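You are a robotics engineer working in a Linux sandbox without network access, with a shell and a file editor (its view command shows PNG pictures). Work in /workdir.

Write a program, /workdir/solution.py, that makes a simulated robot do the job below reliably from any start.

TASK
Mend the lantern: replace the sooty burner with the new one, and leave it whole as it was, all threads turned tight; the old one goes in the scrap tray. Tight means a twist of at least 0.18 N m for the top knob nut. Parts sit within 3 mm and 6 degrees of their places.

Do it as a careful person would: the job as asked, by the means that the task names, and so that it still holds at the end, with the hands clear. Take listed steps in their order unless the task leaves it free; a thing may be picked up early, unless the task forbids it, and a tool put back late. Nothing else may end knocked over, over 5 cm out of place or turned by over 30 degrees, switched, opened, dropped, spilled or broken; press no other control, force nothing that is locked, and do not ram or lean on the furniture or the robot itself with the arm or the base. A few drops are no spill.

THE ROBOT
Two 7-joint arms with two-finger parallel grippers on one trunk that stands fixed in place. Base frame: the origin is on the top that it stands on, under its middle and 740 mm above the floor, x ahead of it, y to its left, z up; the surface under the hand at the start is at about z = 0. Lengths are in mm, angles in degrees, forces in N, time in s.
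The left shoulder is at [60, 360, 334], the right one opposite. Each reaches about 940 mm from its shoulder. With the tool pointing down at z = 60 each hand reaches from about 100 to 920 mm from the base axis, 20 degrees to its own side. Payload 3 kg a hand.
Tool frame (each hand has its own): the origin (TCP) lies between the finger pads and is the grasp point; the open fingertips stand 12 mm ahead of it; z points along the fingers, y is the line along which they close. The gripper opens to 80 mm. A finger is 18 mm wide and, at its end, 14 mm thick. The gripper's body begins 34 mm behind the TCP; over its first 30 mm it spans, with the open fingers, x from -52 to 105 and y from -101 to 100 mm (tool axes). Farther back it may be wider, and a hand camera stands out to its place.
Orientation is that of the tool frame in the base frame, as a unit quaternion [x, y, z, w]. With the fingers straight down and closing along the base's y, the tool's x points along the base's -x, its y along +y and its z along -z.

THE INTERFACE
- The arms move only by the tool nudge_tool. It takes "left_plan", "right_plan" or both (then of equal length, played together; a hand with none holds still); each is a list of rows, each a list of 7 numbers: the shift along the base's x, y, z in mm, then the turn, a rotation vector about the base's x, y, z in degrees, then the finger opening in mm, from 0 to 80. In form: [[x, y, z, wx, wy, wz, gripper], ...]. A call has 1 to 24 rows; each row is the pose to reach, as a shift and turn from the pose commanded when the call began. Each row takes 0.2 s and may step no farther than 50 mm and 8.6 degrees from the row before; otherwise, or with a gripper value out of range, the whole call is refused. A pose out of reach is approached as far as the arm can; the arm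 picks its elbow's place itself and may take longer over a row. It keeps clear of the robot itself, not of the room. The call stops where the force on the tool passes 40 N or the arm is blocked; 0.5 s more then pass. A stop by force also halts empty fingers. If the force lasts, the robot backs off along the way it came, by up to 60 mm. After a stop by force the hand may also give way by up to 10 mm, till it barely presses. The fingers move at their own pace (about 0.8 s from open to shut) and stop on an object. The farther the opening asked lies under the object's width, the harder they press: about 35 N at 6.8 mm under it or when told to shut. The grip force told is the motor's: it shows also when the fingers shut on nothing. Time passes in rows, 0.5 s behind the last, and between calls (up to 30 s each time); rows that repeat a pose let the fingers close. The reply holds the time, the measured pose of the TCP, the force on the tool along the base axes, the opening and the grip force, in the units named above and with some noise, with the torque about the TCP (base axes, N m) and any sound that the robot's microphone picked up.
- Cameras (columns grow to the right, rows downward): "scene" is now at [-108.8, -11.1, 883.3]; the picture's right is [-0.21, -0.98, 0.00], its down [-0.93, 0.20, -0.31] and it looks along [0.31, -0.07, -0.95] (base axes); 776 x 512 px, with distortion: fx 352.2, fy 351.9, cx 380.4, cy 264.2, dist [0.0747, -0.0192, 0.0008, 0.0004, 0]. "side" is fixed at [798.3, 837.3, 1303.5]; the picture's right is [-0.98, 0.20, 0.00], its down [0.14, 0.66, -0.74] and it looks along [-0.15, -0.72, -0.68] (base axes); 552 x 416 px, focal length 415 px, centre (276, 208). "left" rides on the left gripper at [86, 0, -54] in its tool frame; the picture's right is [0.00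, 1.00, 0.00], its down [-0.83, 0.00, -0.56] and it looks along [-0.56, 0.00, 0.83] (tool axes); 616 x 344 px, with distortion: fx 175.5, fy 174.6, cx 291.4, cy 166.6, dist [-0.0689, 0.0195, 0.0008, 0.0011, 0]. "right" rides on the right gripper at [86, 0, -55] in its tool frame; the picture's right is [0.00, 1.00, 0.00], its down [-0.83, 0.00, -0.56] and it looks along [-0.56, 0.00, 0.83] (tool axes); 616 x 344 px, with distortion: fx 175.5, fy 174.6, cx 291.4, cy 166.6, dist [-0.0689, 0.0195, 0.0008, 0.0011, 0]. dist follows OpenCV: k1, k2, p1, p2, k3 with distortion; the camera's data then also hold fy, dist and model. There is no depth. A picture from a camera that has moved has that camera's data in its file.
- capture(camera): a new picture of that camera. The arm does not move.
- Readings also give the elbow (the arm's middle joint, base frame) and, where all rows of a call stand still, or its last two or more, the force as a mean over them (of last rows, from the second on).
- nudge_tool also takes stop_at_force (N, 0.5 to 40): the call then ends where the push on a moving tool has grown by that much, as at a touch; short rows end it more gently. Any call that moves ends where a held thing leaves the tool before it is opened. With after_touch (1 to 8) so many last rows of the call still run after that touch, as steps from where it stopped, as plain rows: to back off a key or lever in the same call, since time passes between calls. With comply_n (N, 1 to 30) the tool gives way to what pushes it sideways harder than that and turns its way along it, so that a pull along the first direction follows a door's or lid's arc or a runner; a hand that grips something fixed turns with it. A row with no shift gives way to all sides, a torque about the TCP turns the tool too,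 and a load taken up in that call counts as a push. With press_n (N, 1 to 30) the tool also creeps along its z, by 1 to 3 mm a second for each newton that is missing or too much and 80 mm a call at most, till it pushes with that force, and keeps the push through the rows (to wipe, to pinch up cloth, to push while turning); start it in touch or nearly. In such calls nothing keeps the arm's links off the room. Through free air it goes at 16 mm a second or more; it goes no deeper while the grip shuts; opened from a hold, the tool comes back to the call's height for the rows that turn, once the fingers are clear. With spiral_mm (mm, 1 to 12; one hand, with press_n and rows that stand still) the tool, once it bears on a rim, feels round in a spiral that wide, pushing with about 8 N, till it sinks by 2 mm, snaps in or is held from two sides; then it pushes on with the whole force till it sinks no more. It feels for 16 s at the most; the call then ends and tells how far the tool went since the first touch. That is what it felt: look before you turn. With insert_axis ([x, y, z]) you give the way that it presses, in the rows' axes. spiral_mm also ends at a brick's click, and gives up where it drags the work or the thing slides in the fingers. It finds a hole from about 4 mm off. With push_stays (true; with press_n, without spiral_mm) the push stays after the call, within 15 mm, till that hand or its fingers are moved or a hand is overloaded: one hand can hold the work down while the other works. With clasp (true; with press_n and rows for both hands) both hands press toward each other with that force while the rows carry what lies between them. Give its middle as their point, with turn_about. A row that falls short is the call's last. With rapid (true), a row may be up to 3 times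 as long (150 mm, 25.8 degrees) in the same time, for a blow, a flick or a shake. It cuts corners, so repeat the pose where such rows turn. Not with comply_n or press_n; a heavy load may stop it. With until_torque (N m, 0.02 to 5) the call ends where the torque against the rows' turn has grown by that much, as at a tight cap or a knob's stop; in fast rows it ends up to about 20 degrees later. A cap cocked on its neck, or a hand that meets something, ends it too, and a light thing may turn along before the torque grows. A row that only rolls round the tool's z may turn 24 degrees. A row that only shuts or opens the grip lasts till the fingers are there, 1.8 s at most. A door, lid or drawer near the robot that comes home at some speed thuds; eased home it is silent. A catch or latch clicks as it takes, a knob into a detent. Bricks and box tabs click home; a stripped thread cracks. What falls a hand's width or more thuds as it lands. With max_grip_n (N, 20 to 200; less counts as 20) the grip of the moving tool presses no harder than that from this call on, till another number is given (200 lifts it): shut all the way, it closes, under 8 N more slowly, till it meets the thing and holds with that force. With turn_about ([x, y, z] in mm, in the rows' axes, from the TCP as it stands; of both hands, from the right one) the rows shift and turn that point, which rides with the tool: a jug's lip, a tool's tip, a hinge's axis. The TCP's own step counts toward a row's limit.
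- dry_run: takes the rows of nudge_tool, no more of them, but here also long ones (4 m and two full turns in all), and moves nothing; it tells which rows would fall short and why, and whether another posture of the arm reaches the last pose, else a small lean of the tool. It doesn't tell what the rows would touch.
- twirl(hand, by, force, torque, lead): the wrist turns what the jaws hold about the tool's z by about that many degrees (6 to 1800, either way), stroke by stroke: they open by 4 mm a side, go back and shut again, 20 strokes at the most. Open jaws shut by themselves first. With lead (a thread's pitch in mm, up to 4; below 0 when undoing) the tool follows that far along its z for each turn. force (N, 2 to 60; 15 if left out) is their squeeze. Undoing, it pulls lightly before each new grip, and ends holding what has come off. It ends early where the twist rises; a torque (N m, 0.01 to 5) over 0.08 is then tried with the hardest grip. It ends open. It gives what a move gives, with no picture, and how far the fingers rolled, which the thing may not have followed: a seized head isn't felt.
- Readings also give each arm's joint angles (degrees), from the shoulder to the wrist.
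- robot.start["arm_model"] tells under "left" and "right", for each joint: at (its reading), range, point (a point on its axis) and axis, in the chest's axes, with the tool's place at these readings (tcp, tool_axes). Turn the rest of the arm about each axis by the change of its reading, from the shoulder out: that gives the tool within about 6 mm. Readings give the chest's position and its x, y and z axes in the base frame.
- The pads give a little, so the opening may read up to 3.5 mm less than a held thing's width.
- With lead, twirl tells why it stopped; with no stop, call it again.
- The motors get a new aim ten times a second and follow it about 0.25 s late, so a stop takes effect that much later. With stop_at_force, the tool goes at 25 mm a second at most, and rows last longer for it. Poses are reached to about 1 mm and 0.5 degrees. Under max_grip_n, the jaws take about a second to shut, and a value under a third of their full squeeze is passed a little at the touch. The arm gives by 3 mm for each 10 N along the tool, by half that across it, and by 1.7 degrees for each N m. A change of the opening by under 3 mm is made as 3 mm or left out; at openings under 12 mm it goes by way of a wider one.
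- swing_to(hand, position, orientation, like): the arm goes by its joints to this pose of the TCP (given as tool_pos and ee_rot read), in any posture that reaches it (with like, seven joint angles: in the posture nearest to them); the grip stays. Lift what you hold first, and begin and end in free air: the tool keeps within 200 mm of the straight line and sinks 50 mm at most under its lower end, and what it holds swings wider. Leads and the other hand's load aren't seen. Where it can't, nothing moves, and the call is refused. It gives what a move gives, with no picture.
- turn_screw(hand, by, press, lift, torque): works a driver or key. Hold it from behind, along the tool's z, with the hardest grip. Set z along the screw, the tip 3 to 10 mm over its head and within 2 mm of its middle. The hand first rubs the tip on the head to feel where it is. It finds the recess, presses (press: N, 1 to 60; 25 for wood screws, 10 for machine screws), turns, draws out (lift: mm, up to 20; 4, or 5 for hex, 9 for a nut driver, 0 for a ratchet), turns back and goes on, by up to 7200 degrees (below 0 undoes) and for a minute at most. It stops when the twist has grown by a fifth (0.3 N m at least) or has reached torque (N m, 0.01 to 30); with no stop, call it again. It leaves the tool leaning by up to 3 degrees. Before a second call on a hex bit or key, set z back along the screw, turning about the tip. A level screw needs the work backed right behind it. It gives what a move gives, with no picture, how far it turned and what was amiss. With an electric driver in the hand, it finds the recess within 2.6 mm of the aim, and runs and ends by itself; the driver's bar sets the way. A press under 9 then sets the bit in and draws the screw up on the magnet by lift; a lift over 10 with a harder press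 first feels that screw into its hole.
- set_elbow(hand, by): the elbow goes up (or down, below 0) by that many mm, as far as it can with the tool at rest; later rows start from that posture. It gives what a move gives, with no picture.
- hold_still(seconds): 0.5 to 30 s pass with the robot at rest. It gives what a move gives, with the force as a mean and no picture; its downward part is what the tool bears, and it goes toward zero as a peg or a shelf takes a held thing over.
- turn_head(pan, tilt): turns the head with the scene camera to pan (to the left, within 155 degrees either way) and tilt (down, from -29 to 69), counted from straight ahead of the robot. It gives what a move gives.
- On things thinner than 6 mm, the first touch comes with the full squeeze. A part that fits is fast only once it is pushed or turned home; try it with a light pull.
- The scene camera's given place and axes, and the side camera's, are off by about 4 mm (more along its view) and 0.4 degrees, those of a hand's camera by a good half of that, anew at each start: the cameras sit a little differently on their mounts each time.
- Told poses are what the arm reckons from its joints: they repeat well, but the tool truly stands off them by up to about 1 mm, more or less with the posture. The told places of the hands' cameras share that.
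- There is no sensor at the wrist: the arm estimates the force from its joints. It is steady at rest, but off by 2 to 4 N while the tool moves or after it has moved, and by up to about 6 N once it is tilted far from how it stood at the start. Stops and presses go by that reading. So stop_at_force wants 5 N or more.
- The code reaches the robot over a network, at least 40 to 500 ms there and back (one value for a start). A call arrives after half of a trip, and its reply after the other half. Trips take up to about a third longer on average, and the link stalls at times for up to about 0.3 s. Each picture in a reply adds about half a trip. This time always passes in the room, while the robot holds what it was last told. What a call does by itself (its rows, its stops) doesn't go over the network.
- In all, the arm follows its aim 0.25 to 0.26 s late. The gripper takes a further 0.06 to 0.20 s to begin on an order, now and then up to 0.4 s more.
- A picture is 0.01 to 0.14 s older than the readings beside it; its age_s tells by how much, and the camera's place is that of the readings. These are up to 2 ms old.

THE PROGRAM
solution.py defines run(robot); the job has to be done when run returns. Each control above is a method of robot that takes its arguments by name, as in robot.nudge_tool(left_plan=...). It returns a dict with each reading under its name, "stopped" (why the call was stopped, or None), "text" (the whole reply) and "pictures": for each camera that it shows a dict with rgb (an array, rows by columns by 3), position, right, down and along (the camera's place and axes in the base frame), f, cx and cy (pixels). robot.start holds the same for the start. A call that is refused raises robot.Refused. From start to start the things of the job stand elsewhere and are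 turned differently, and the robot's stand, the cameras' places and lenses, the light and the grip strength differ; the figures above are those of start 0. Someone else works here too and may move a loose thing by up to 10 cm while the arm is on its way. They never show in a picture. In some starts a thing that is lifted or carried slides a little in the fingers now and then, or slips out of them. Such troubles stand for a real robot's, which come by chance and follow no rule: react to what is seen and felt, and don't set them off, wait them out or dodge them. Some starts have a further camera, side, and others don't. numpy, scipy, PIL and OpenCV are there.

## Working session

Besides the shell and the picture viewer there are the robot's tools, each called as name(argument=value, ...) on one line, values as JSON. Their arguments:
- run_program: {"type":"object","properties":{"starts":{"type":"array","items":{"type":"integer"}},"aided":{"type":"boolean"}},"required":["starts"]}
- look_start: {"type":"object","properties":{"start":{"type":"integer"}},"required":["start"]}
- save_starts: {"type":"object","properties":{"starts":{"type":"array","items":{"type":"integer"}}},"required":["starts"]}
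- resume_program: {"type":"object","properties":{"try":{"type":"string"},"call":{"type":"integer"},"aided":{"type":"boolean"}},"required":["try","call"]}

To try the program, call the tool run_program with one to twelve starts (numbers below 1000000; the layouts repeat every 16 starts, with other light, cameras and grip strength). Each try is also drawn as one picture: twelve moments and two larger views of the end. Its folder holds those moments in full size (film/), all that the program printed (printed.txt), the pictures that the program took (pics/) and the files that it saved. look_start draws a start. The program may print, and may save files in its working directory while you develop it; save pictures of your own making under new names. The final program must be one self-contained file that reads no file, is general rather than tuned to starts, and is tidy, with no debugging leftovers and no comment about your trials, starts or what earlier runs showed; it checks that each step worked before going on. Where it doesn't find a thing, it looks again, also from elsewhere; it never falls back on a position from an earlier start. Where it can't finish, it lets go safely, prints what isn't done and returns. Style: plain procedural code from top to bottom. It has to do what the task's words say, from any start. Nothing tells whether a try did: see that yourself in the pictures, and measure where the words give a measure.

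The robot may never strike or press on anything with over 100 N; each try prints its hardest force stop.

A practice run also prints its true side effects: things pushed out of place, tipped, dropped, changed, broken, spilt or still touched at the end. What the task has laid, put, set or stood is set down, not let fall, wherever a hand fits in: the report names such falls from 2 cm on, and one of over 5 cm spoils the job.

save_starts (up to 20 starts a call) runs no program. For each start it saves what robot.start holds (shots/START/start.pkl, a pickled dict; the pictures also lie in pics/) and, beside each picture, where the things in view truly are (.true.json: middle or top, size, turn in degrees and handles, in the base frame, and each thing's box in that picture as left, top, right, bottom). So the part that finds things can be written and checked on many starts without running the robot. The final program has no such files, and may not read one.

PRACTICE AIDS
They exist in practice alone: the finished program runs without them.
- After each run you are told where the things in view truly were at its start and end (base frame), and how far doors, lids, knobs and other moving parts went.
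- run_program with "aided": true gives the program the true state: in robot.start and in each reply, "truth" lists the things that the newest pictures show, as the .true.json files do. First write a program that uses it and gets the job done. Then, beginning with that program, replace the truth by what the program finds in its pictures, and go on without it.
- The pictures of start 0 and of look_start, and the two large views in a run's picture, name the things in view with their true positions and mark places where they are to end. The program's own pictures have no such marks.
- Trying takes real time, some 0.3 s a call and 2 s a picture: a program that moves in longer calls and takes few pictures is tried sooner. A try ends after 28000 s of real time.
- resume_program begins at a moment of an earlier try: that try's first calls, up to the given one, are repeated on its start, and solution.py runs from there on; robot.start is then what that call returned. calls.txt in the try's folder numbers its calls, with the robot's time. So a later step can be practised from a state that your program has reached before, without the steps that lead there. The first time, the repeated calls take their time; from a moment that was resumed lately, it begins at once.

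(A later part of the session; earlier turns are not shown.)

```bash
cd /workdir; cat src/p8_find* src/p4_know*
```

```text
# ---------------------------------------------------------------- finding things

# The scores from which a fit counts: anywhere, for a part on the rod, and for the lantern near its place.
SEEN, ON_ROD, GLIMPSED = 0.42, 0.26, 0.19
NEAR = 18
PIXEL_CENTRE = 0.9, 0.55  # the told picture coordinates of the first pixel's middle
# Where things are looked for first, how far around, and in which turns.
HAUNTS = {'leaflet': ((390, -40), 300, range(-130, -49, 4)), 'lantern': ((150, -30), 400, [0]),
          'tray': ((220, 250), 400, range(0, 180, 15)), 'stand': ((230, -400), 300, range(0, 90, 15)),
          'burner': ((230, -400), 300, [0])}


def note_mounts(world):
    """Note how the hand cameras are told to sit on their tools."""
    for hand in SIDE:
        picture, (tcp, axes) = world['robot'].start['pictures'][hand], tool(world, hand)
        camera = np.column_stack([picture[key] for key in ('right', 'down', 'along')])
        world['mount'][hand] = (picture['position'] - tcp) @ axes, axes.T @ camera


def blank_arms(world, view):
    for hand in SIDE:
        centres, radii, link = arm_balls(hand, world['joints'][hand][None])
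        seen = link < (5 if hand == view['camera'] else 9)
        blank_balls(view, centres[0, seen], radii[seen])


def view_of(world, camera, picture):
    """Prepare a picture for fitting.  The fingers show where a hand camera truly sits."""
    rgb = np.asarray(picture['rgb'])
    view = dict(picture, camera=camera, colour=rgb.astype(np.float32) / np.float32(rgb.mean()), tones=tones(rgb),
                place=np.array(picture['position'], float), free=np.ones(rgb.shape[:2], np.float32),
                axes=np.column_stack([picture[key] for key in ('right', 'down', 'along')]))
    view.update(edge_maps(view['colour']), cx=picture['cx'] - PIXEL_CENTRE[0], cy=picture['cy'] - PIXEL_CENTRE[1])
    if camera not in SIDE:
        view['place'] += world['scene shift'] * (camera == 'scene')
        blank_arms(world, view)
        return view
    (offset, turn), gap = world['mount'][camera], world['reply'][camera + '_finger_gap']
    view['tool'] = view['axes'] @ turn.T
    view['tcp'] = view['place'] - view['tool'] @ offset
    holding = world['held'] and camera == world['hand']
    if not holding:
        world['mount errors'][camera].append(mount_error(view, gap))
    view['place'] += view['tool'] @ np.median(world['mount errors'][camera], 0)
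    blank_gripper(view, gap)
    if holding:
        see_held(world, view)
    return view


def look(world, camera):
    world['view'] = view_of(world, camera, world['robot'].capture(camera=camera)['pictures'][camera])
    return world['view']


def see_held(world, view):
    """Measure where the foot of the held part is, counted from the TCP, and blank the part out.

    The part is most likely where it was gripped, or straight under that place.
    """
    name, part, across = world['held'], PARTS[world['held']], view['tool'][:, 1]
    ahead = np.cross(across, [0, 0, -1])
    foot = view['tcp'] + part['back'] * ahead - [0, 0, part['grip']]
    shifts = grid(np.arange(-5, 5.1, 0.5), np.arange(-1.5, 1.6, 0.5), np.arange(-13, 3.1, 0.5))
    places, shape = foot + shifts @ [ahead, across, [0, 0, 1]], model(view, [(name, 0)], np.array([*foot, 0, 0]))
    odds = 1 / (1 + shifts ** 2 @ [0.02, 0.04, 0] + np.minimum(0.02 * shifts[:, 2] ** 2, 0.1))
    best = places[(match(view, shape, places, 'sharp') * odds).argmax()]
    seen = match(view, shape, best[None], 'plain')[0] > 0.2
    world['offset'] = best - view['tcp'] if seen else None
    blank_out(view, outline([(name, 0)], np.array([*(best if seen else foot), 0, 0])))


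def without_others(world, view, name):
    """The view without the robot and the other things, among which there are some that look like parts."""
    view = dict(view, free=view['free'].copy())
    if name in PARTS:
        blank_arms(world, view)
        blank_balls(view, MAST[MAST[:, 3] < 60, :3], MAST[MAST[:, 3] < 60, 3] + 6)
        for other in set(world['blocks']) & {'lantern', 'leaflet', *PARTS} - {name, 'globe'}:
            if other not in PARTS or world['stance'][other][1] < 45:
                blank_out(view, outline(pieces_of(world, other), np.array([*world['where'][other], *world['stance'][other]])))
    return view


def stances(world, name, wide, fallen):
    """The heights, turns and leans in which a thing may rest."""
    if name not in PARTS:
        return [(0, turn, 0) for turn in (HAUNTS[name][2] if wide else world['stance'][name][:1])]
    part, found = PARTS[name], [(0, 0, 0), (TRAY_FLOOR, 0, 0)]
    if 'stand' in world['where']:
        found += [(STAND_TOP, 0, 0)] + [(STAND_TOP - 2, world['stance']['stand'][0] + 90 * k, 25) for k in range(4)]
    if fallen:
        found += [(part['height'], 0, 180)]
    if fallen and part['radius'] < 1.2 * part['height']:
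        found += [(part['radius'] - 0.5, turn, 90) for turn in range(0, 360, 20)]
    return found


def may_rest(world, name, places, stance):
    """Whether a thing can rest at the places in this stance."""
    good = np.ones(len(places), bool)
    if name not in PARTS:
        return good
    for place in world['refuted'].get(name, [])[1:]:
        good &= np.linalg.norm(places[:, :2] - place, axis=1) > NEAR
    z, _, lean = stance
    radius, floor = PARTS[name]['radius'], places * [1, 1, 0] - [0, 0, 99]
    apart = {key: block_distances(floor, blocks).min(1) for key, blocks in world['blocks'].items() if key != name}
    to_stand, to_tray = (apart.pop(key, np.full(len(places), 99.)) for key in ('stand', 'tray'))
    del apart['room']
    good &= np.min([*apart.values(), block_distances(floor, FEET).min(1)], 0) > radius - 14
    good &= np.abs(to_tray) > radius - 9
    if lean == 25:
        return good & (to_stand > -8) & (to_stand < radius + 3)
    if lean == 0:
        return good & {0: (to_stand > radius - 9) & (to_tray > 0), STAND_TOP: to_stand < 5, TRAY_FLOOR: to_tray < 0}[z]
    return good


def sight(world, view, name, centre, reach, fallen=False):
    """Look for a thing in a view, within reach of the centre, and note where it is; gives whether it shows."""
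    wide = reach > NEAR
    free = (0, 0, 0) if name not in PANELS else (0, 1.5 if name == 'leaflet' or not wide else 7, 0)
    view, pieces = without_others(world, view, name) if wide else view, pieces_of(world, name)
    pose, score = spot(view, pieces, centre, reach, stances(world, name, wide, fallen), free, partial(may_rest, world, name))
    if score > 0.2 and 0 < pose[4] < 180:
        pose, score = settle(view, pieces, pose, [1, 1, 0, 8, 4])
    if score < (GLIMPSED if name == 'lantern' and not wide else SEEN):
        return False
    half = np.array([0, 0, PARTS[name]['height'] / 2 if name in PARTS else 0])
    record(world, name, *(pose[:3] + pose_axes(pose) @ half - half), *pose[3:])
    return True


def look_from_above(world, hand, x, y):
    """Bring a hand high over a place and take a picture with it."""
    use(world, hand)
    dx, dy = grid([0, 50, -50, 100], [0, 50, -50]).T
    visit(world, *spot_visits(x + dx, y + dy, np.hypot(dx, dy) / 30, [(0, SWING_HEIGHT, 25)], HEADINGS[::6]))
    return look(world, hand)


def search(world, name, centre, reach, fallen=False):
    """Look for a thing from above with a hand and with the head: around the centre, then all over the table."""
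    places = [(max(centre[0], 200), centre[1])] * 2 + [(280, -130), (280, 170), (280, -400), (150, 0)]
    for k, (x, y) in enumerate(places):
        hand = world['hand'] if world['held'] or k == 0 else 'left' if y > 0 else 'right'
        if k == 1 and not world['held']:
            rest(world, world['hand'])
        for camera in ('scene',) if k == 1 else (hand, 'scene'):
            try:
                view = look(world, camera) if camera == 'scene' else look_from_above(world, hand, x, y)
            except Blocked:
                continue
            if sight(world, view, name, *((centre, reach) if k < 2 else ((x, y), 350)), fallen):
                return
    raise Trouble('the %s is nowhere to be seen' % name)


def still_there(world, name):
    """Look at a thing with the working hand and note where it is; gives False if the way to it has to be planned anew."""
    name = 'lantern' if name in world['stack'] else name
    before, view = world['where'][name], look(world, world['hand'])
    fallen = world['stance'][name][1] > 45
    if sight(world, view, name, before, NEAR + 15 * fallen, fallen):
        world['refuted'][name] = []
        return np.linalg.norm(world['where'][name][:2] - before[:2]) < 10
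    world['refuted'].setdefault(name, []).append(before[:2])
    if not sight(world, view, name, before, 140, fallen):
        search(world, name, before[:2], 200, name in PARTS)
    return False


def find_loose(world, name, on_rod=True):
    """Find a part that has left the fingers: on the rod, in the tray or on the table, whichever way up.

    A part that seems to be on the rod counts as raised, so that it is gripped again.
    """
    view, place, lantern = look(world, world['hand']), here(world)[:2], world['where']['lantern']
    forget(world, name)
    world['left at'].pop(name, None)
    world['failed'].pop(name, None)
    if on_rod and np.linalg.norm(place - lantern[:2]) < 120:
        seat = PARTS[name]['seat']
        heights = [seat + THREAD_LENGTH] if name == 'nut' else [seat + 0.1, LEDGE]
        scores = [spot(view, [(name, z)], lantern, 5, [(0, 0, 0)])[1] - 0.2 * (z == LEDGE) for z in heights]
        if max(scores) > ON_ROD:
            return put_on(world, name, heights[np.argmax(scores)] - seat)
    if not (sight(world, view, name, place, NEAR) or sight(world, view, name, place, 250, True)):
        search(world, name, place, 300, True)
    if name == 'sooty burner':
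        world['scrapped'] = block_distances(world['where'][name] - [0, 0, 99], world['blocks']['tray'])[0] < 0


def note_table(world, views):
    """Note the places in front of the robot that the pictures show to be bare table."""
    places = grid(np.arange(40, 591, 20), np.arange(-400, 331, 20), [0])
    points, bare = places[:, None] + np.vstack([ring(15, 0, 6), ring(38, 0, 14)]), 0
    for view in views:
        pixels = project(view, points)
        tone, low_high = sample(view['tones'], pixels), np.array(WOOD)
        wood = ((tone > low_high[:, 0]) & (tone < low_high[:, 1])).all(2)
        bare = bare | (wood & (sample(view['free'], pixels) > 0.99))
    world['table'] = places[(bare.mean(1) > 0.8) & (places @ [1, 0.63, 0] < 640), :2]


def survey(world):
    """Find the lantern, the tray, the leaflet, the stand and the new burner, and put the arms at rest."""
    note_mounts(world)
    views = {camera: view_of(world, camera, picture) for camera, picture in world['robot'].start['pictures'].items()}
    missing = [name for name in ('leaflet', 'lantern', 'tray') if not sight(world, views['scene'], name, *HAUNTS[name][:2])]
    note_room(world)
    if missing:
        world['blocks']['unknown'] = np.array([[350, 0, 0, 330, 420, 0, 270.]])
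    for hand in ('right', 'left'):
        rest(world, hand)
    scene = look(world, 'scene')
    for name in missing:
        if not sight(world, scene, name, *HAUNTS[name][:2]):
            search(world, name, *HAUNTS[name][:2])
    world['blocks'].pop('unknown', None)
    note_room(world)
    close = look_from_above(world, 'right', 280, -400)
    rough = world['where']['leaflet']
    if not missing and sight(world, close, 'leaflet', rough, NEAR):
        world['scene shift'] = world['where']['leaflet'] - rough
        scene['place'] += world['scene shift']
        for name in ('lantern', 'tray'):
            record(world, name, *(world['where'][name] + world['scene shift']), *world['stance'][name])
    sight(world, close, 'stand', *HAUNTS['stand'][:2])
    if not sight(world, close, 'burner', *HAUNTS['burner'][:2]):
        search(world, 'burner', *HAUNTS['burner'][:2])
    note_table(world, [scene, close])
# ---------------------------------------------------------------- where things are

# The feet of the mast and of the arms, as blocks.
FEET = np.array([[0, 0, 0, 35, 0, 55, 100], [20, 360, 0, 55, 35, 62, 140], [20, -360, 0, 55, 35, 62, 140]])


def pieces_of(world, name):
    """A thing as a list of names and heights.  The lantern's top part may have caught above its seat."""
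    stack = world['stack'] if name == 'lantern' else []
    return [(name, 0)] + [(part, PARTS[part]['seat'] + world['raised'] * (part == stack[-1])) for part in stack]


def record(world, name, x, y, foot, turn=0, lean=0):
    """Note where a thing is, and the room that it takes.  A leaning part counts as upright about its middle."""
    world['where'][name], world['stance'][name] = np.array([x, y, foot], float), (turn, lean)
    if name == 'lantern':
        blocks = [[x, y, 0, 0, 0, 56, 62], [x, y, 0, 0, 0, 36, 81], [x, y, 0, 0, 0, 8, ROD_TOP]]
        for part, seat in pieces_of(world, name)[1:]:
            record(world, part, x, y, seat)
    elif name == 'leaflet':
        k, across = np.arange(8), np.radians(turn + 90)
        near, far = 19 * k - 88, np.maximum(56, 97 - 19 * k)
        blocks = np.column_stack(np.broadcast_arrays(
            x + (near + far) / 2 * np.cos(across), y + (near + far) / 2 * np.sin(across), turn,
            210, (far - near) / 2, 6, 33.5 * (k + 1)))
    elif name == 'tray':
        blocks = [[x, y, turn, 68, 53, 2, 30]]
    elif name == 'stand':
        blocks = [[x, y, turn, 50, 50, 0, 13], [x, y, 0, 0, 0, 3, 21]]
    else:
        radius, half, slant = PARTS[name]['radius'], PARTS[name]['height'] / 2, abs(np.sin(np.radians(lean)))
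        blocks = [[x, y, 0, 0, 0, np.hypot(radius, half * slant), foot + half + max(half, radius * slant)]]
    world['blocks'][name] = np.array(blocks, float)


def forget(world, name):
    world['blocks'].pop(name, None)
    if name in world['stack']:
        world['stack'].remove(name)
        world['raised'] = 0


def put_on(world, name, raised=0):
    world['stack'].append(name)
    world['raised'] = raised
    record(world, 'lantern', *world['where']['lantern'])


def note_room(world):
    """Keep the arms off what stands on the far side of the table, and off the wall at its left end."""
    wall = max(442, world['where'].get('tray', [0, 0])[1] + 215)
    world['blocks']['room'] = np.array([[750, -750, 0, 300, 500, 0, 115], [1000, 0, 0, 300, 900, 0, 200],
                                        [672, wall + 500, 0, 500, 500, 0, 2000.]])
```

```bash
cd /workdir; sed -n 285,318p src/p9_job.py; cat dev/drops.py dev/drop_cfg.py; cat dev/hooks.py
```

```text
def pick_fallen(world, name):
    """Pick up a part that lies on its side or stands on its head, so that the hand can turn it toward upright."""
    part, (turn, lean), options = PARTS[name], world['stance'][name], []
    if part['radius'] > 1.2 * part['height']:
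        raise Trouble('the %s lies upside down' % name)
    gap, grip = min(80, 2 * part['radius'] + 28), max(16, 0.6 * part['height'])
    shift = (grip - part['height'] / 2) * np.array([np.cos(np.radians(turn)), np.sin(np.radians(turn)), 0]) * (lean < 135)
    low, high = (max(part['radius'], 17), grip + 4) if lean < 135 else (grip + 2, part['radius'] + 4)
    for way, tilt, then in ((0, -22, 58), (180, 55, -24), (0, 12, 12), (180, 12, 12), (0, 40, 40), (180, 40, 40)):
        z = low + 3 * (tilt > 45)
        source = visits(*(world['where'][name] + shift)[:2], [(0, z + 70, tilt), (0, z, tilt)])
        off = np.abs(wrapped(HEADINGS - turn - way)) * (lean < 135)
        errand = source[off < 11], (off / 3 + turning_costs(world, name, None))[off < 11]
        z = low if tilt == then else high
        for hand in SIDE:
            room = min(room_for(world, hand, *errand, gap), AMPLE) - world['doubt'][hand] / 2
            options.append((room + 12 * (tilt != then) - errand[1].min(), hand, errand, [(0, z + 55, then), (0, z, then)]))
    _, hand, errand, world['steps'] = max(options, key=lambda option: option[0])
    use(world, hand)
    world['gap'][hand] = gap
    z = visit(world, *errand)[-1, 2]
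    if not still_there(world, name) or abs(wrapped(world['stance'][name][0] - turn)) * (lean < 135) > 25:
        raise Missed(name)
    glide(world, [over(world, world['where'][name] + shift, 0, z + rise) for rise in (70, part['radius'] + 18)], 30)
    if feel_down(world, z, z + 4) < z + 7:
        if -8 < set_gap(world, part['width'] - 8, max_grip_n=part['squeeze']) - 2 * part['radius'] < 3:
            return lift(world, name)
    set_gap(world, gap)
    glide(world, [here(world, z=z + 70)], 25)
    fail(world, name)


# ================================================================ development only: my own drops
DROP = {'rng': None, 'armed': None, 'done': set()}
_lift = lift
def lift(world, name):
    if DROP['rng'] is None: DROP['rng'] = np.random.default_rng(int(abs(world['where']['lantern'][0]) * 1000) + DROP_SEED)
    key = (name, name in world['stack']); DROP['armed'] = None
    if key not in DROP['done'] and DROP['rng'].random() < DROP_P.get(name, DROP_P[None]):
        DROP['done'].add(key); start = here(world)[:3]
        DROP['armed'] = [name, start, (clear_height(PARTS[name]) - start[2] + DROP['rng'].uniform(-10, 90)) if key[1] else DROP['rng'].uniform(40, 260)]
    return _lift(world, name)
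_getattr = Logged.__getattr__
def dropping(self, name):
    real = _getattr(self, name)
    def call(**kw):
        world = LOG['world']; a = DROP['armed']
        if not a or world['held'] != a[0] or name not in ('nudge_tool', 'swing_to') or len(kw) > 1 and name == 'nudge_tool': return real(**kw)
        h = world['hand']; key = h + '_plan'; nud = _getattr(self, 'nudge_tool'); gap = world['gap'][h]; wide = min(80, world['reply'][h + '_finger_gap'] + 9)
        if name == 'nudge_tool':
            rows = np.array(kw[key]); P = np.vstack([a[1], world['aim'][h][0] + rows[:, :3]]); d = np.cumsum(np.linalg.norm(np.diff(P, axis=0), axis=1))
            if d[-1] < a[2]: a[1], a[2] = P[-1], a[2] - d[-1]; return real(**kw)
            k = max(0, (d >= a[2]).argmax() - 1); rows = rows[:k + 3].copy(); rows[k:, 6] = wide
        else: rows = np.array([[0, 0, 0, 0, 0, 0, wide]])
        DROP['armed'] = None; print('DROP', a[0]); nud(**{key: rows.tolist()}); r = nud(**{key: [[0, 0, 0, 0, 0, 0, gap]]}); r['stopped'] = 'left the tool'
        return r
    return call
Logged.__getattr__ = dropping
DROP_SEED, DROP_P = 1, {None: 0.45, 'nut': 0.3}

# ================================================================ development only: logging
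import pickle, time, sys, traceback
np.set_printoptions(precision=1, suppress=True, linewidth=200)
LOG = {'shots': [], 'truth': {}, 'calls': 0}
def SAVE(world, camera, label, reply):
    picture = dict(reply['pictures'][camera]); picture['rgb'] = cv2.imencode('.png', picture['rgb'])[1]
    LOG['shots'].append({'label': label, 'camera': camera, 'picture': picture, 'truth': reply.get('truth'), 'call': LOG['calls'],
        'reply': {k: v for k, v in world['reply'].items() if k not in ('pictures', 'truth')}, 'held': world['held'], 'stack': list(world['stack']),
        'where': {k: v.copy() for k, v in world['where'].items() if k in world['blocks']}, 'stance': dict(world['stance'])})
class Logged:
    def __init__(self, robot): self.robot, self.start, self.Refused = robot, robot.start, robot.Refused
    def __getattr__(self, name):
        def call(**kw):
            LOG['calls'] += 1
            try: r = getattr(self.robot, name)(**kw)
            except self.Refused as e:
                print('  #%d %s REFUSED %s' % (LOG['calls'], name, e), np.array(kw.get('position', 0)), np.round(kw.get('like', 0))); LOG['calls'] -= 1; raise
            if name == 'capture':
                LOG['T'] = {t['name']: t for t in r.get('truth') or []}
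                if r['pictures']: SAVE(LOG['world'], kw['camera'], LOG['op'], r)
            h = kw.get('hand') or ('left' if 'left_plan' in kw else 'right' if 'right_plan' in kw else LOG.get('h', 'left')); LOG['h'] = h
            opts = {k: v for k, v in kw.items() if k in ('press_n', 'until_torque', 'spiral_mm')}
            if name == 'dry_run':
                if 'short' in r['text']: print('  #%d dry:' % LOG['calls'], r['text'][:200])
            elif 'time_s' in r and h + '_tool_pos' in r:
                A = Rotation.from_quat(r[h + '_ee_rot']).as_matrix(); hd, tl = np.degrees(np.arctan2([A[0, 1], A[2, 0]], [-A[1, 1], -A[2, 2]]))
                extra = ['touch' if 'as much as was asked' in l else l[:110] for l in r['text'].split('\n') if not l.startswith(('stops so far', 'left_', 'right_', 'chest', 'head', 'time_s', 'left joints', 'right joints', 'truth')) and l]
                print('  #%d t%.0f %s %s n%d %s h%.0f t%.0f g%.1f F%s Tz%.2f q%s' % (LOG['calls'], r['time_s'], name[:5], h[0], len(kw.get(h + '_plan', [])), np.array(r[h + '_tool_pos']), hd, tl,
                      r[h + '_finger_gap'], np.round(r[h + '_wrist_force']).astype(int), r[h + '_torque'][2], np.round(r[h + '_joint angles']).astype(int)), opts or '', extra or '')
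            for t in r.get('truth', []) or []:
                if t['name'] in ('teal t-shirt',): continue
                if t['name'] == 'scrap tray': t = dict(t, centre=[*t.get('centre', t.get('top'))[:2], 4], tilt=0)
                c = np.array(t.get('centre', t.get('top'))); old = LOG['truth'].get(t['name']); held = LOG['world']['held']
                if old is not None and (np.abs(c - old[0]).max() > 3.5 or abs(t.get('tilt', 0) - old[1]) > 2) and not (held and TRUE_NAMES[held] == t['name']):
                    print('      TRUTH', t['name'], old[0], '->', c, 'tilt', t.get('tilt'), 'yaw', t['yaw']); old = None
                if old is None or (held and TRUE_NAMES[held] == t['name']): LOG['truth'][t['name']] = (c, t.get('tilt', 0))
            return r
        return call
TRUE_NAMES = {'nut': 'top knob nut', 'shade': 'lantern shade', 'chimney': 'slotted chimney', 'shield': 'heat shield', 'globe': 'lantern globe',
        'mantle': 'gauze mantle', 'sooty burner': 'sooty burner', 'burner': 'burner'}
def traced(f):
    def g(world, *a, **k):
        LOG['op'] = ' '.join([f.__name__] + [str(x) for x in a if isinstance(x, (str, int))]); print('>', LOG['op']); return f(world, *a, **k)
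    return g
for _n in ('take', 'park', 'thread', 'scrap', 'relay', 'reserve', 'unscrew', 'seat_nut', 'screw_on', 'rest', 'survey', 'search', 'find_loose', 'pick_fallen', 'pick_anyhow', 'finish', 'let_go_safely'): globals()[_n] = traced(globals()[_n])
TRUE_ALL = dict(TRUE_NAMES, lantern='hire lantern tank', tray='scrap tray', leaflet='lantern leaflet', stand='spare part stand')
_spot, _sight, _look, _settle = spot, sight, look, settle
def settle(*a, **k):
    r = _settle(*a, **k); LOG['score'] = r[1]; return r
def spot(*a, **k):
    r = _spot(*a, **k); LOG['score'] = r[1]; return r
def true_place(name):
    t = LOG.get('T', {}).get(TRUE_ALL[name])
    if t is None: return None
    c = np.array(t.get('centre', t.get('top')), float); a = np.radians(t['yaw'])
    return np.array([*(c[:2] - (name == 'lantern') * np.array([np.cos(a), np.sin(a)])), c[2] - PARTS[name]['height'] / 2 if name in PARTS else 0])
def sight(world, view, name, centre, reach, fallen=False):
    r = _sight(world, view, name, centre, reach, fallen); p = true_place(name)
    print('    SIGHT', view.get('camera'), name, 'reach', reach, 'F' * bool(fallen), 'ok' if r else 'NO', '%.2f' % LOG.get('score', 1), *([world['where'][name], np.array(world['stance'][name], float)] if r else []),
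          *(['err', world['where'][name] - p] if r and p is not None else ['true', p]), 'T', (LOG.get('T', {}).get(TRUE_ALL[name]) or {}).get('tilt')); return r
def look(world, camera):
    v = _look(world, camera)
    if world['held'] and camera == world['hand']:
        p = true_place(world['held']); o = world['offset']
        print('    HELD', world['held'], o, '%.2f' % LOG.get('score', 1), *(['err', o + v['tcp'] - p] if p is not None and o is not None and 'tcp' in v else []))
    return v
_release = release
def release(world):
    v = _release(world); T = {t['name']: t['yaw'] for t in world['reply'].get('truth') or []}
    print('twist %.2f' % v, 'tank', T.get('hire lantern tank'), 'rel', wrapped(T.get('hire lantern tank', 0) - T.get('top knob nut', 0))); return v
_next = next_step
def next_step(world):
    try: _next(world)
    except Missed as m: print('SETBACK', repr(m)); raise
_begin, _run = begin, run
def begin(robot):
    LOG['world'] = _begin(robot); return LOG['world']
def run(robot):
    import contextlib
    LOG.update(shots=[], truth={}, calls=0, op='', T={t['name']: t for t in robot.start.get('truth') or []}); t0 = time.process_time()
    with open('log.txt', 'w', buffering=1) as f, contextlib.redirect_stdout(f if type(robot).__name__ != 'Mock' else sys.stdout):
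        try: _run(Logged(robot))
        except Exception as e: traceback.print_exc(file=sys.stdout); print('CRASH', repr(e)[:80])
    print('cpu', round(time.process_time() - t0), ' | '.join(l.strip()[:70] for l in open('log.txt') if l.startswith(('SETBACK', 'Not done', 'CRASH', 'Stopped', 'The l'))).replace('SETBACK ', '').replace(' arm found no clear way', '')[:330], 'twist', round(LOG['world'].get('twist', -1), 2))
    pickle.dump(LOG['shots'], open('shots.pkl', 'wb'))
```

```bash
cd /workdir; cat src/p3_move.py src/p2_plan.py
```

```text
# ---------------------------------------------------------------- moving


def note(world, reply):
    world['reply'] = reply
    for hand in SIDE:
        world['joints'][hand] = np.array(reply[hand + '_joint angles'], float)
    return reply


def tool(world, hand):
    """The measured place and axes of a tool."""
    reply = world['reply']
    return np.array(reply[hand + '_tool_pos'], float), Rotation.from_quat(reply[hand + '_ee_rot']).as_matrix()


def aim_here(world, hand):
    """Take the measured pose as the commanded one, as the robot does after a stop."""
    place, axes = world['aim'][hand] = tool(world, hand)
    heading, tilt = np.degrees(np.arctan2([axes[0, 1], axes[2, 0]], [-axes[1, 1], -axes[2, 2]]))
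    world['pose'][hand] = np.array([*place, heading, tilt])


def aim_at(world, pose):
    """Note the pose that the working hand has been told."""
    world['pose'][world['hand']], world['aim'][world['hand']] = pose, (pose[:3], tool_axes(pose))


def nudge(world, rows, **options):
    return note(world, world['robot'].nudge_tool(**{world['hand'] + '_plan': np.array(rows, float).tolist()}, **options))


def rows_to(world, poses):
    place, axes = world['aim'][world['hand']]
    turns = Rotation.from_matrix(tool_axes(poses) @ axes.T).as_rotvec(degrees=True)
    for i in range(1, len(turns)):
        if np.linalg.norm(turns[i] - turns[i - 1]) > 180:
            turns[i] *= 1 - 360 / np.linalg.norm(turns[i])
    return np.column_stack([poses[:, :3] - place, turns, np.full(len(poses), world['gap'][world['hand']])])


def check_held(world):
    """Raise Dropped if the part that the hand should hold has left it."""
    name = world['held']
    if name and world['reply'][world['hand'] + '_finger_gap'] < PARTS[name]['width'] - 5:
        world['held'] = None
        raise Dropped(name)


def glide(world, path, mm=45, **options):
    """Move the working hand through the poses; gives False if it was stopped or held back."""
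    hand = world['hand']
    path = np.vstack([world['pose'][hand], path])
    path[:, 3] += path[0, 3] + wrapped(path[1, 3] - path[0, 3]) - path[1, 3]
    path[0] = world['pose'][hand]
    legs = [between(a, b, mm) for a, b in zip(path, path[1:]) if not np.allclose(a, b, atol=0.05)]
    poses = np.vstack([np.vstack([leg, leg[-1:]]) for leg in legs])[:-1] if legs else path[-1:]
    while len(poses):
        turned = np.abs(poses[:24, 3:] - world['pose'][hand][3:]).sum(1) > 95
        count = turned.argmax() if turned.any() else 24
        reply = nudge(world, rows_to(world, poses[:count]), **options)
        last, poses = poses[:count][-1], poses[count:]
        aim_at(world, last)
        stopped = reply['stopped'] or 'out of reach' in reply['text']
        if stopped or np.linalg.norm(tool(world, hand)[0] - last[:3]) > 6:
            aim_here(world, hand)
            check_held(world)
            return False
    check_held(world)
    return True


def here(world, **changes):
    """The commanded pose of the working hand with some of x, y, z, heading and tilt changed."""
    pose = world['pose'][world['hand']].copy()
    for i, key in enumerate(('x', 'y', 'z', 'heading', 'tilt')):
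        pose[i] = changes.get(key, pose[i])
    return pose


def set_gap(world, gap, **options):
    """Open or shut the fingers and give the opening that they reach."""
    world['gap'][world['hand']] = gap
    nudge(world, [[0, 0, 0, 0, 0, 0, gap]], **options)
    return world['reply'][world['hand'] + '_finger_gap']


def swing(world, hand, way):
    """Swing through the postures in stretches that are nearly straight; gives False if the robot refuses."""
    for goal in way:
        start = world['joints'][hand]
        for count in (1, 2, 3, 4):
            tcp = link_frames(hand, np.linspace(start, goal, 2 * count + 1))[1][:, 8]
            sag = np.minimum(tcp[:-1:2, 2], tcp[2::2, 2]) - tcp[1::2, 2]
            if np.linalg.norm(tcp[1::2] - (tcp[:-1:2] + tcp[2::2]) / 2, axis=1).max() < 130 and sag.max() < 25:
                break
        for q in np.linspace(start, goal, count + 1)[1:]:
            axes, origins = link_frames(hand, q[None])
            try:
                reply = note(world, world['robot'].swing_to(
                    hand=hand, position=origins[0, 8].tolist(), like=q.tolist(),
                    orientation=Rotation.from_matrix(axes[0, 8]).as_quat().tolist()))
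            except world['robot'].Refused:
                world['refused'][hand] += [q, (q + world['joints'][hand]) / 2]
                return False
            aim_here(world, hand)
            check_held(world)
            if reply['stopped'] or np.abs(world['joints'][hand] - q).max() > 25:
                return False
    return True


def open_gap(part):
    return min(80, part['width'] + 24)


def load_of(world):
    """The finger opening to allow for, and the radius and hang of the held part."""
    part = PARTS.get(world['held'])
    if part:
        return open_gap(part), (part['radius'], part['grip'])
    return world['gap'][world['hand']], None


def rise(world):
    """Bring the working hand up to where it may swing."""
    x, y, z, heading, tilt = here(world)
    if z < SWING_HEIGHT - 20:
        dx, dy, turn = (grid.ravel() for grid in np.meshgrid([0, 70, -70], [0, 70, -70], [0, 20, -20]))
        chains = visits(x + dx, y + dy, [(0, SWING_HEIGHT, tilt)], heading + turn)
        ways = straight_ways(world, world['hand'], chains, np.hypot(dx, dy) / 40, *load_of(world))
        glide(world, ways[0][2] if ways and ways[0][1] > 0 else [here(world, z=max(z, TRAVEL_HEIGHT))])


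def rest(world, hand):
    """Put an arm in its resting posture, well above the work."""
    world['hand'] = hand
    for _ in range(4):
        q = world['joints'][hand]
        if np.abs(q - REST[hand]).max() < 12:
            return
        rise(world)
        swing(world, hand, joint_way(world, hand, REST[hand][None], 0, *load_of(world)))
    raise Trouble('the %s arm found no way to its resting place' % hand)


def use(world, hand):
    if hand != world['hand']:
        rest(world, world['hand'])
        world['hand'] = hand


def reachable(world, path):
    """Ask the robot whether the arm would get through the path."""
    path = np.vstack([here(world), path])
    poses = np.vstack([between(a, b, 1000, 80) for a, b in zip(path, path[1:])])
    reply = world['robot'].dry_run(**{world['hand'] + '_plan': rows_to(world, poses[:24]).tolist()})
    return 'fall short' not in reply['text']


def visit(world, chains, costs=0, upto=0):
    """Take the working hand to the best of the chains, as far as its pose number upto; gives that chain."""
    hand, (gap, load), needed = world['hand'], load_of(world), AMPLE
    chains, costs = promising(world, hand, chains, costs, gap)
    for attempt in range(6 if len(chains) else 0):
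        level = np.abs(tool_axes(here(world)) - world['aim'][hand][1]).max() < 0.08 and here(world)[2] < 700
        ways = straight_ways(world, hand, chains, costs, gap, load) if level else []
        score, room = ways[0][:2] if ways else (-99, -99)
        if room < needed or score < AMPLE - 5 - costs.min():
            rooms, numbers = high_postures(world, hand, chains, costs, gap, load)[1:]
            better = len(rooms) and attempt < 2 and min(rooms[0], 2 * AMPLE) - costs[numbers[0]] > score + 5
        else:
            better = False
        path = None if better else next((way[2] for way in ways[:4] if reachable(world, way[2])), None)
        if path is not None:
            if glide(world, path[:3 + upto]):
                path[:, 3] += here(world)[3] - path[2 + upto, 3]
                return path[2:]
            glide(world, [here(world, z=max(here(world)[2], TRAVEL_HEIGHT))], 20)
            continue
        if ways and not better and attempt:
            world['refused'][hand].append(world['joints'][hand])
        rise(world)
        high, rooms, numbers = high_postures(world, hand, chains, costs, gap, load)
        if len(high):
            swing(world, hand, joint_way(world, hand, high, costs[numbers] - rooms, gap, load))
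        needed = 0
    raise Blocked('the %s arm found no clear way' % hand)


def room_for(world, hand, chains, costs, gap):
    """How much room a hand has for the best few of the chains, with the other arm at rest."""
    chains, costs = promising(world, hand, chains, costs, gap)
    rooms = high_postures(dict(world, joints=REST), hand, chains, costs, gap, None)[1] if len(chains) else []
    return np.sort(np.append(rooms, [SCANT - 20] * 3))[-3:].mean()


def best_hand(world, gap, *errands):
    """The hand with the most room for all the errands (chains and costs), and that room.

    The hand at work is kept if it has enough.
    """
    rooms = {}
    for hand in (world['hand'], OTHER[world['hand']]):
        rooms[hand] = min(room_for(world, hand, *errand, gap) for errand in errands) - 3 * len(rooms) - world['doubt'][hand]
        if rooms[hand] >= AMPLE:
            break
    hand = max(rooms, key=rooms.get)
    return hand, rooms[hand]
# ---------------------------------------------------------------- planning

AMPLE, SCANT = 6, -8
TRAVEL_HEIGHT, SWING_HEIGHT = 245, 330
HEADINGS = np.arange(-180, 180, 5.)


def at_height(poses, z):
    poses = np.array(poses, float)
    poses[..., 2] = z
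    return poses


def visits(x, y, steps, headings=HEADINGS):
    """A chain of poses for each place and heading (n, k, 5); a step is (distance back, z, tilt)."""
    back, z, tilt = np.array(steps, float).T
    x, y, headings = (np.reshape(values, (-1, 1)) for values in (x, y, headings))
    x, y = x - back * np.cos(np.radians(headings)), y - back * np.sin(np.radians(headings))
    return np.stack(np.broadcast_arrays(x, y, z, headings, tilt), -1)


def promising(world, hand, chains, costs, gap):
    """The chains, with their costs, that leave room for the hand and the wrist at their lowest pose."""
    poses = chains[:, chains[0, :, 2].argmin()] if len(chains) else np.zeros((0, 5))
    axes, finger = tool_axes(poses), FINGER + [0, gap / 2, 0, 0]
    balls = np.vstack([BALLS[BALL_LINK == 8], finger, finger * [1, -1, 1, 1], [[0, 0, -132, 55], [0, 0, -200, 55]]])
    centres = poses[:, None, :3] + balls[:, :3] @ axes.transpose(0, 2, 1)
    blocks = np.vstack(list(world['blocks'].values()))
    handled = np.hypot(poses[:, :1] - blocks[:, 0], poses[:, 1:2] - blocks[:, 1]) < 12
    apart = np.where(handled[:, None], 99, block_distances(centres, blocks)).min(2)
    body = np.vstack([MAST + [0, 0, 0, 13], COLUMNS])
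    room = (np.minimum(apart, (distances(centres, body[:, :3]) - body[:, 3]).min(2)) - balls[:, 3] - 5).min(1)
    reach = np.linalg.norm(centres[:, -1] - [60, 360 * SIDE[hand], 334], axis=1)
    keep = (room > SCANT) & (reach > 170) & (reach < 790)
    return chains[keep], (costs + np.maximum(2 * AMPLE - room, 0) / 2 + np.maximum(300 - reach, 0) / 40)[keep]


def straight_ways(world, hand, chains, costs, gap, load):
    """Ways up, across and through a chain that keep the arm's posture: (score, slack, path), best first."""
    start, q, found = world['pose'][hand], world['joints'][hand][None], []
    chains = chains.copy()
    turns = wrapped(chains[:, 0, 3] - start[3])
    chains[..., 3] += (start[3] + turns - chains[:, 0, 3])[:, None]
    costs = costs + np.abs(turns) / 40
    for level, extra in ((max(TRAVEL_HEIGHT, 215 + (load[1] if load else 0)), 0), (380, 2)):
        up = at_height(start, max(level, start[2]))
        risen = q
        for pose in between(start, up):
            risen = track(hand, risen, pose[None], 3)[0]
        if extra and slack(world, hand, risen, gap, load)[0] < 0:
            break
        for batch in np.split(np.argsort(costs)[:1400], [12, 90, 300, 700]):
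            if len(batch) == 0 or (found and found[0][0] >= 1.5 * AMPLE - costs[batch[0]] - extra):
                break
            over = at_height(chains[batch, :1], np.maximum(level, chains[batch, :1, 2]))
            paths = np.concatenate([np.broadcast_to(up, over.shape), over, chains[batch]], 1)
            least = follow(world, hand, np.tile(risen, (len(batch), 1)), paths, gap, load)[1]
            found += [(min(room, 2 * AMPLE) - cost - extra, room, path)
                      for room, cost, path in zip(least, costs[batch], paths) if room > SCANT]
            found.sort(key=lambda way: -way[0])
    return found


def swing_slack(world, hand, q, gap, load):
    """The slack of postures that a swing passes, where the TCP has to stay high."""
    heights = link_frames(hand, np.vstack([world['joints'][hand], q]))[1][:, 8, 2]
    return np.minimum(slack(world, hand, q, gap, load), (heights[1:] - min(270, heights[0] - 25)) / 2)


def shun(world, hand, q):
    """The price of postures near those at which the robot has refused to go on."""
    return 10 * (distances(q, np.reshape(world['refused'][hand], (-1, 7))) < 30).sum(1)


def joint_way(world, hand, goals, prices, gap, load):
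    """The postures on the cheapest clear way in joint space to one of the goals; none if there is no way."""
    dice, ends = world['dice'], np.vstack([world['joints'][hand], goals, REST[hand]])
    vias = ends[0] + (ends[dice.integers(len(ends), size=900)] - ends[0]) * dice.uniform(size=(900, 1))
    vias += dice.normal(0, [32, 28, 32, 28, 20, 20, 20], vias.shape)
    nodes = np.vstack([ends, vias[swing_slack(world, hand, vias, gap, load) > 4 * AMPLE][:120]])
    weights, checked = distances(nodes, nodes) / 70 + 1, set()
    for _ in range(500):
        totals, before = dijkstra(weights, indices=0, return_predecessors=True)
        way = [1 + np.argmin(totals[1:1 + len(goals)] + prices)]
        while way[0] > 0:
            way.insert(0, before[way[0]])
        if way[0] < 0:
            break
        if checked >= set(zip(way, way[1:])):
            return nodes[way[1:]]
        for i, j in set(zip(way, way[1:])) - checked:
            q = np.linspace(nodes[i], nodes[j], 2 + int(np.abs(nodes[j] - nodes[i]).max() / 6))[1:]
            rooms = swing_slack(world, hand, q, gap, load)
            enough = min(2 * AMPLE, rooms[-1], slack(world, hand, nodes[i][None], gap, load)[0])
            if rooms.min() < min(0, enough - 2):
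                weights[i, j] = np.inf
            elif len(checked) < 200:
                weights[i, j] += max(enough - rooms.min(), 0) + shun(world, hand, q[len(q) // 2:]).max()
            checked.add((i, j))
    return []


def high_postures(world, hand, chains, costs, gap, load, tries=120):
    """Postures above the chains from which they can be played: postures, slack and chain numbers, best first."""
    numbers = np.argsort(costs + world['dice'].uniform(0, 2, len(costs)))[:tries]
    bottom = chains[0, :, 2].argmin()
    q = postures(hand, chains[numbers, bottom])
    numbers = np.repeat(numbers, len(SWIVELS))
    least = np.minimum(slack(world, hand, q, gap, load), track(hand, q, chains[numbers, bottom], 1)[1])
    keep = np.argsort(costs[numbers] - np.minimum(least, 3 * AMPLE))[:150]
    back = chains[numbers[keep], bottom::-1]
    back = np.concatenate([back, at_height(back[:, -1:], np.maximum(back[:, -1:, 2], SWING_HEIGHT))], 1)
    q, room = follow(world, hand, q[keep], back, gap, load)
    least, numbers = np.minimum(least[keep], room).clip(max=3 * AMPLE) - shun(world, hand, q), numbers[keep]
    best = np.argsort(costs[numbers] - least)[:40]
    best = best[least[best] > SCANT]
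    return q[best], least[best], numbers[best]
```

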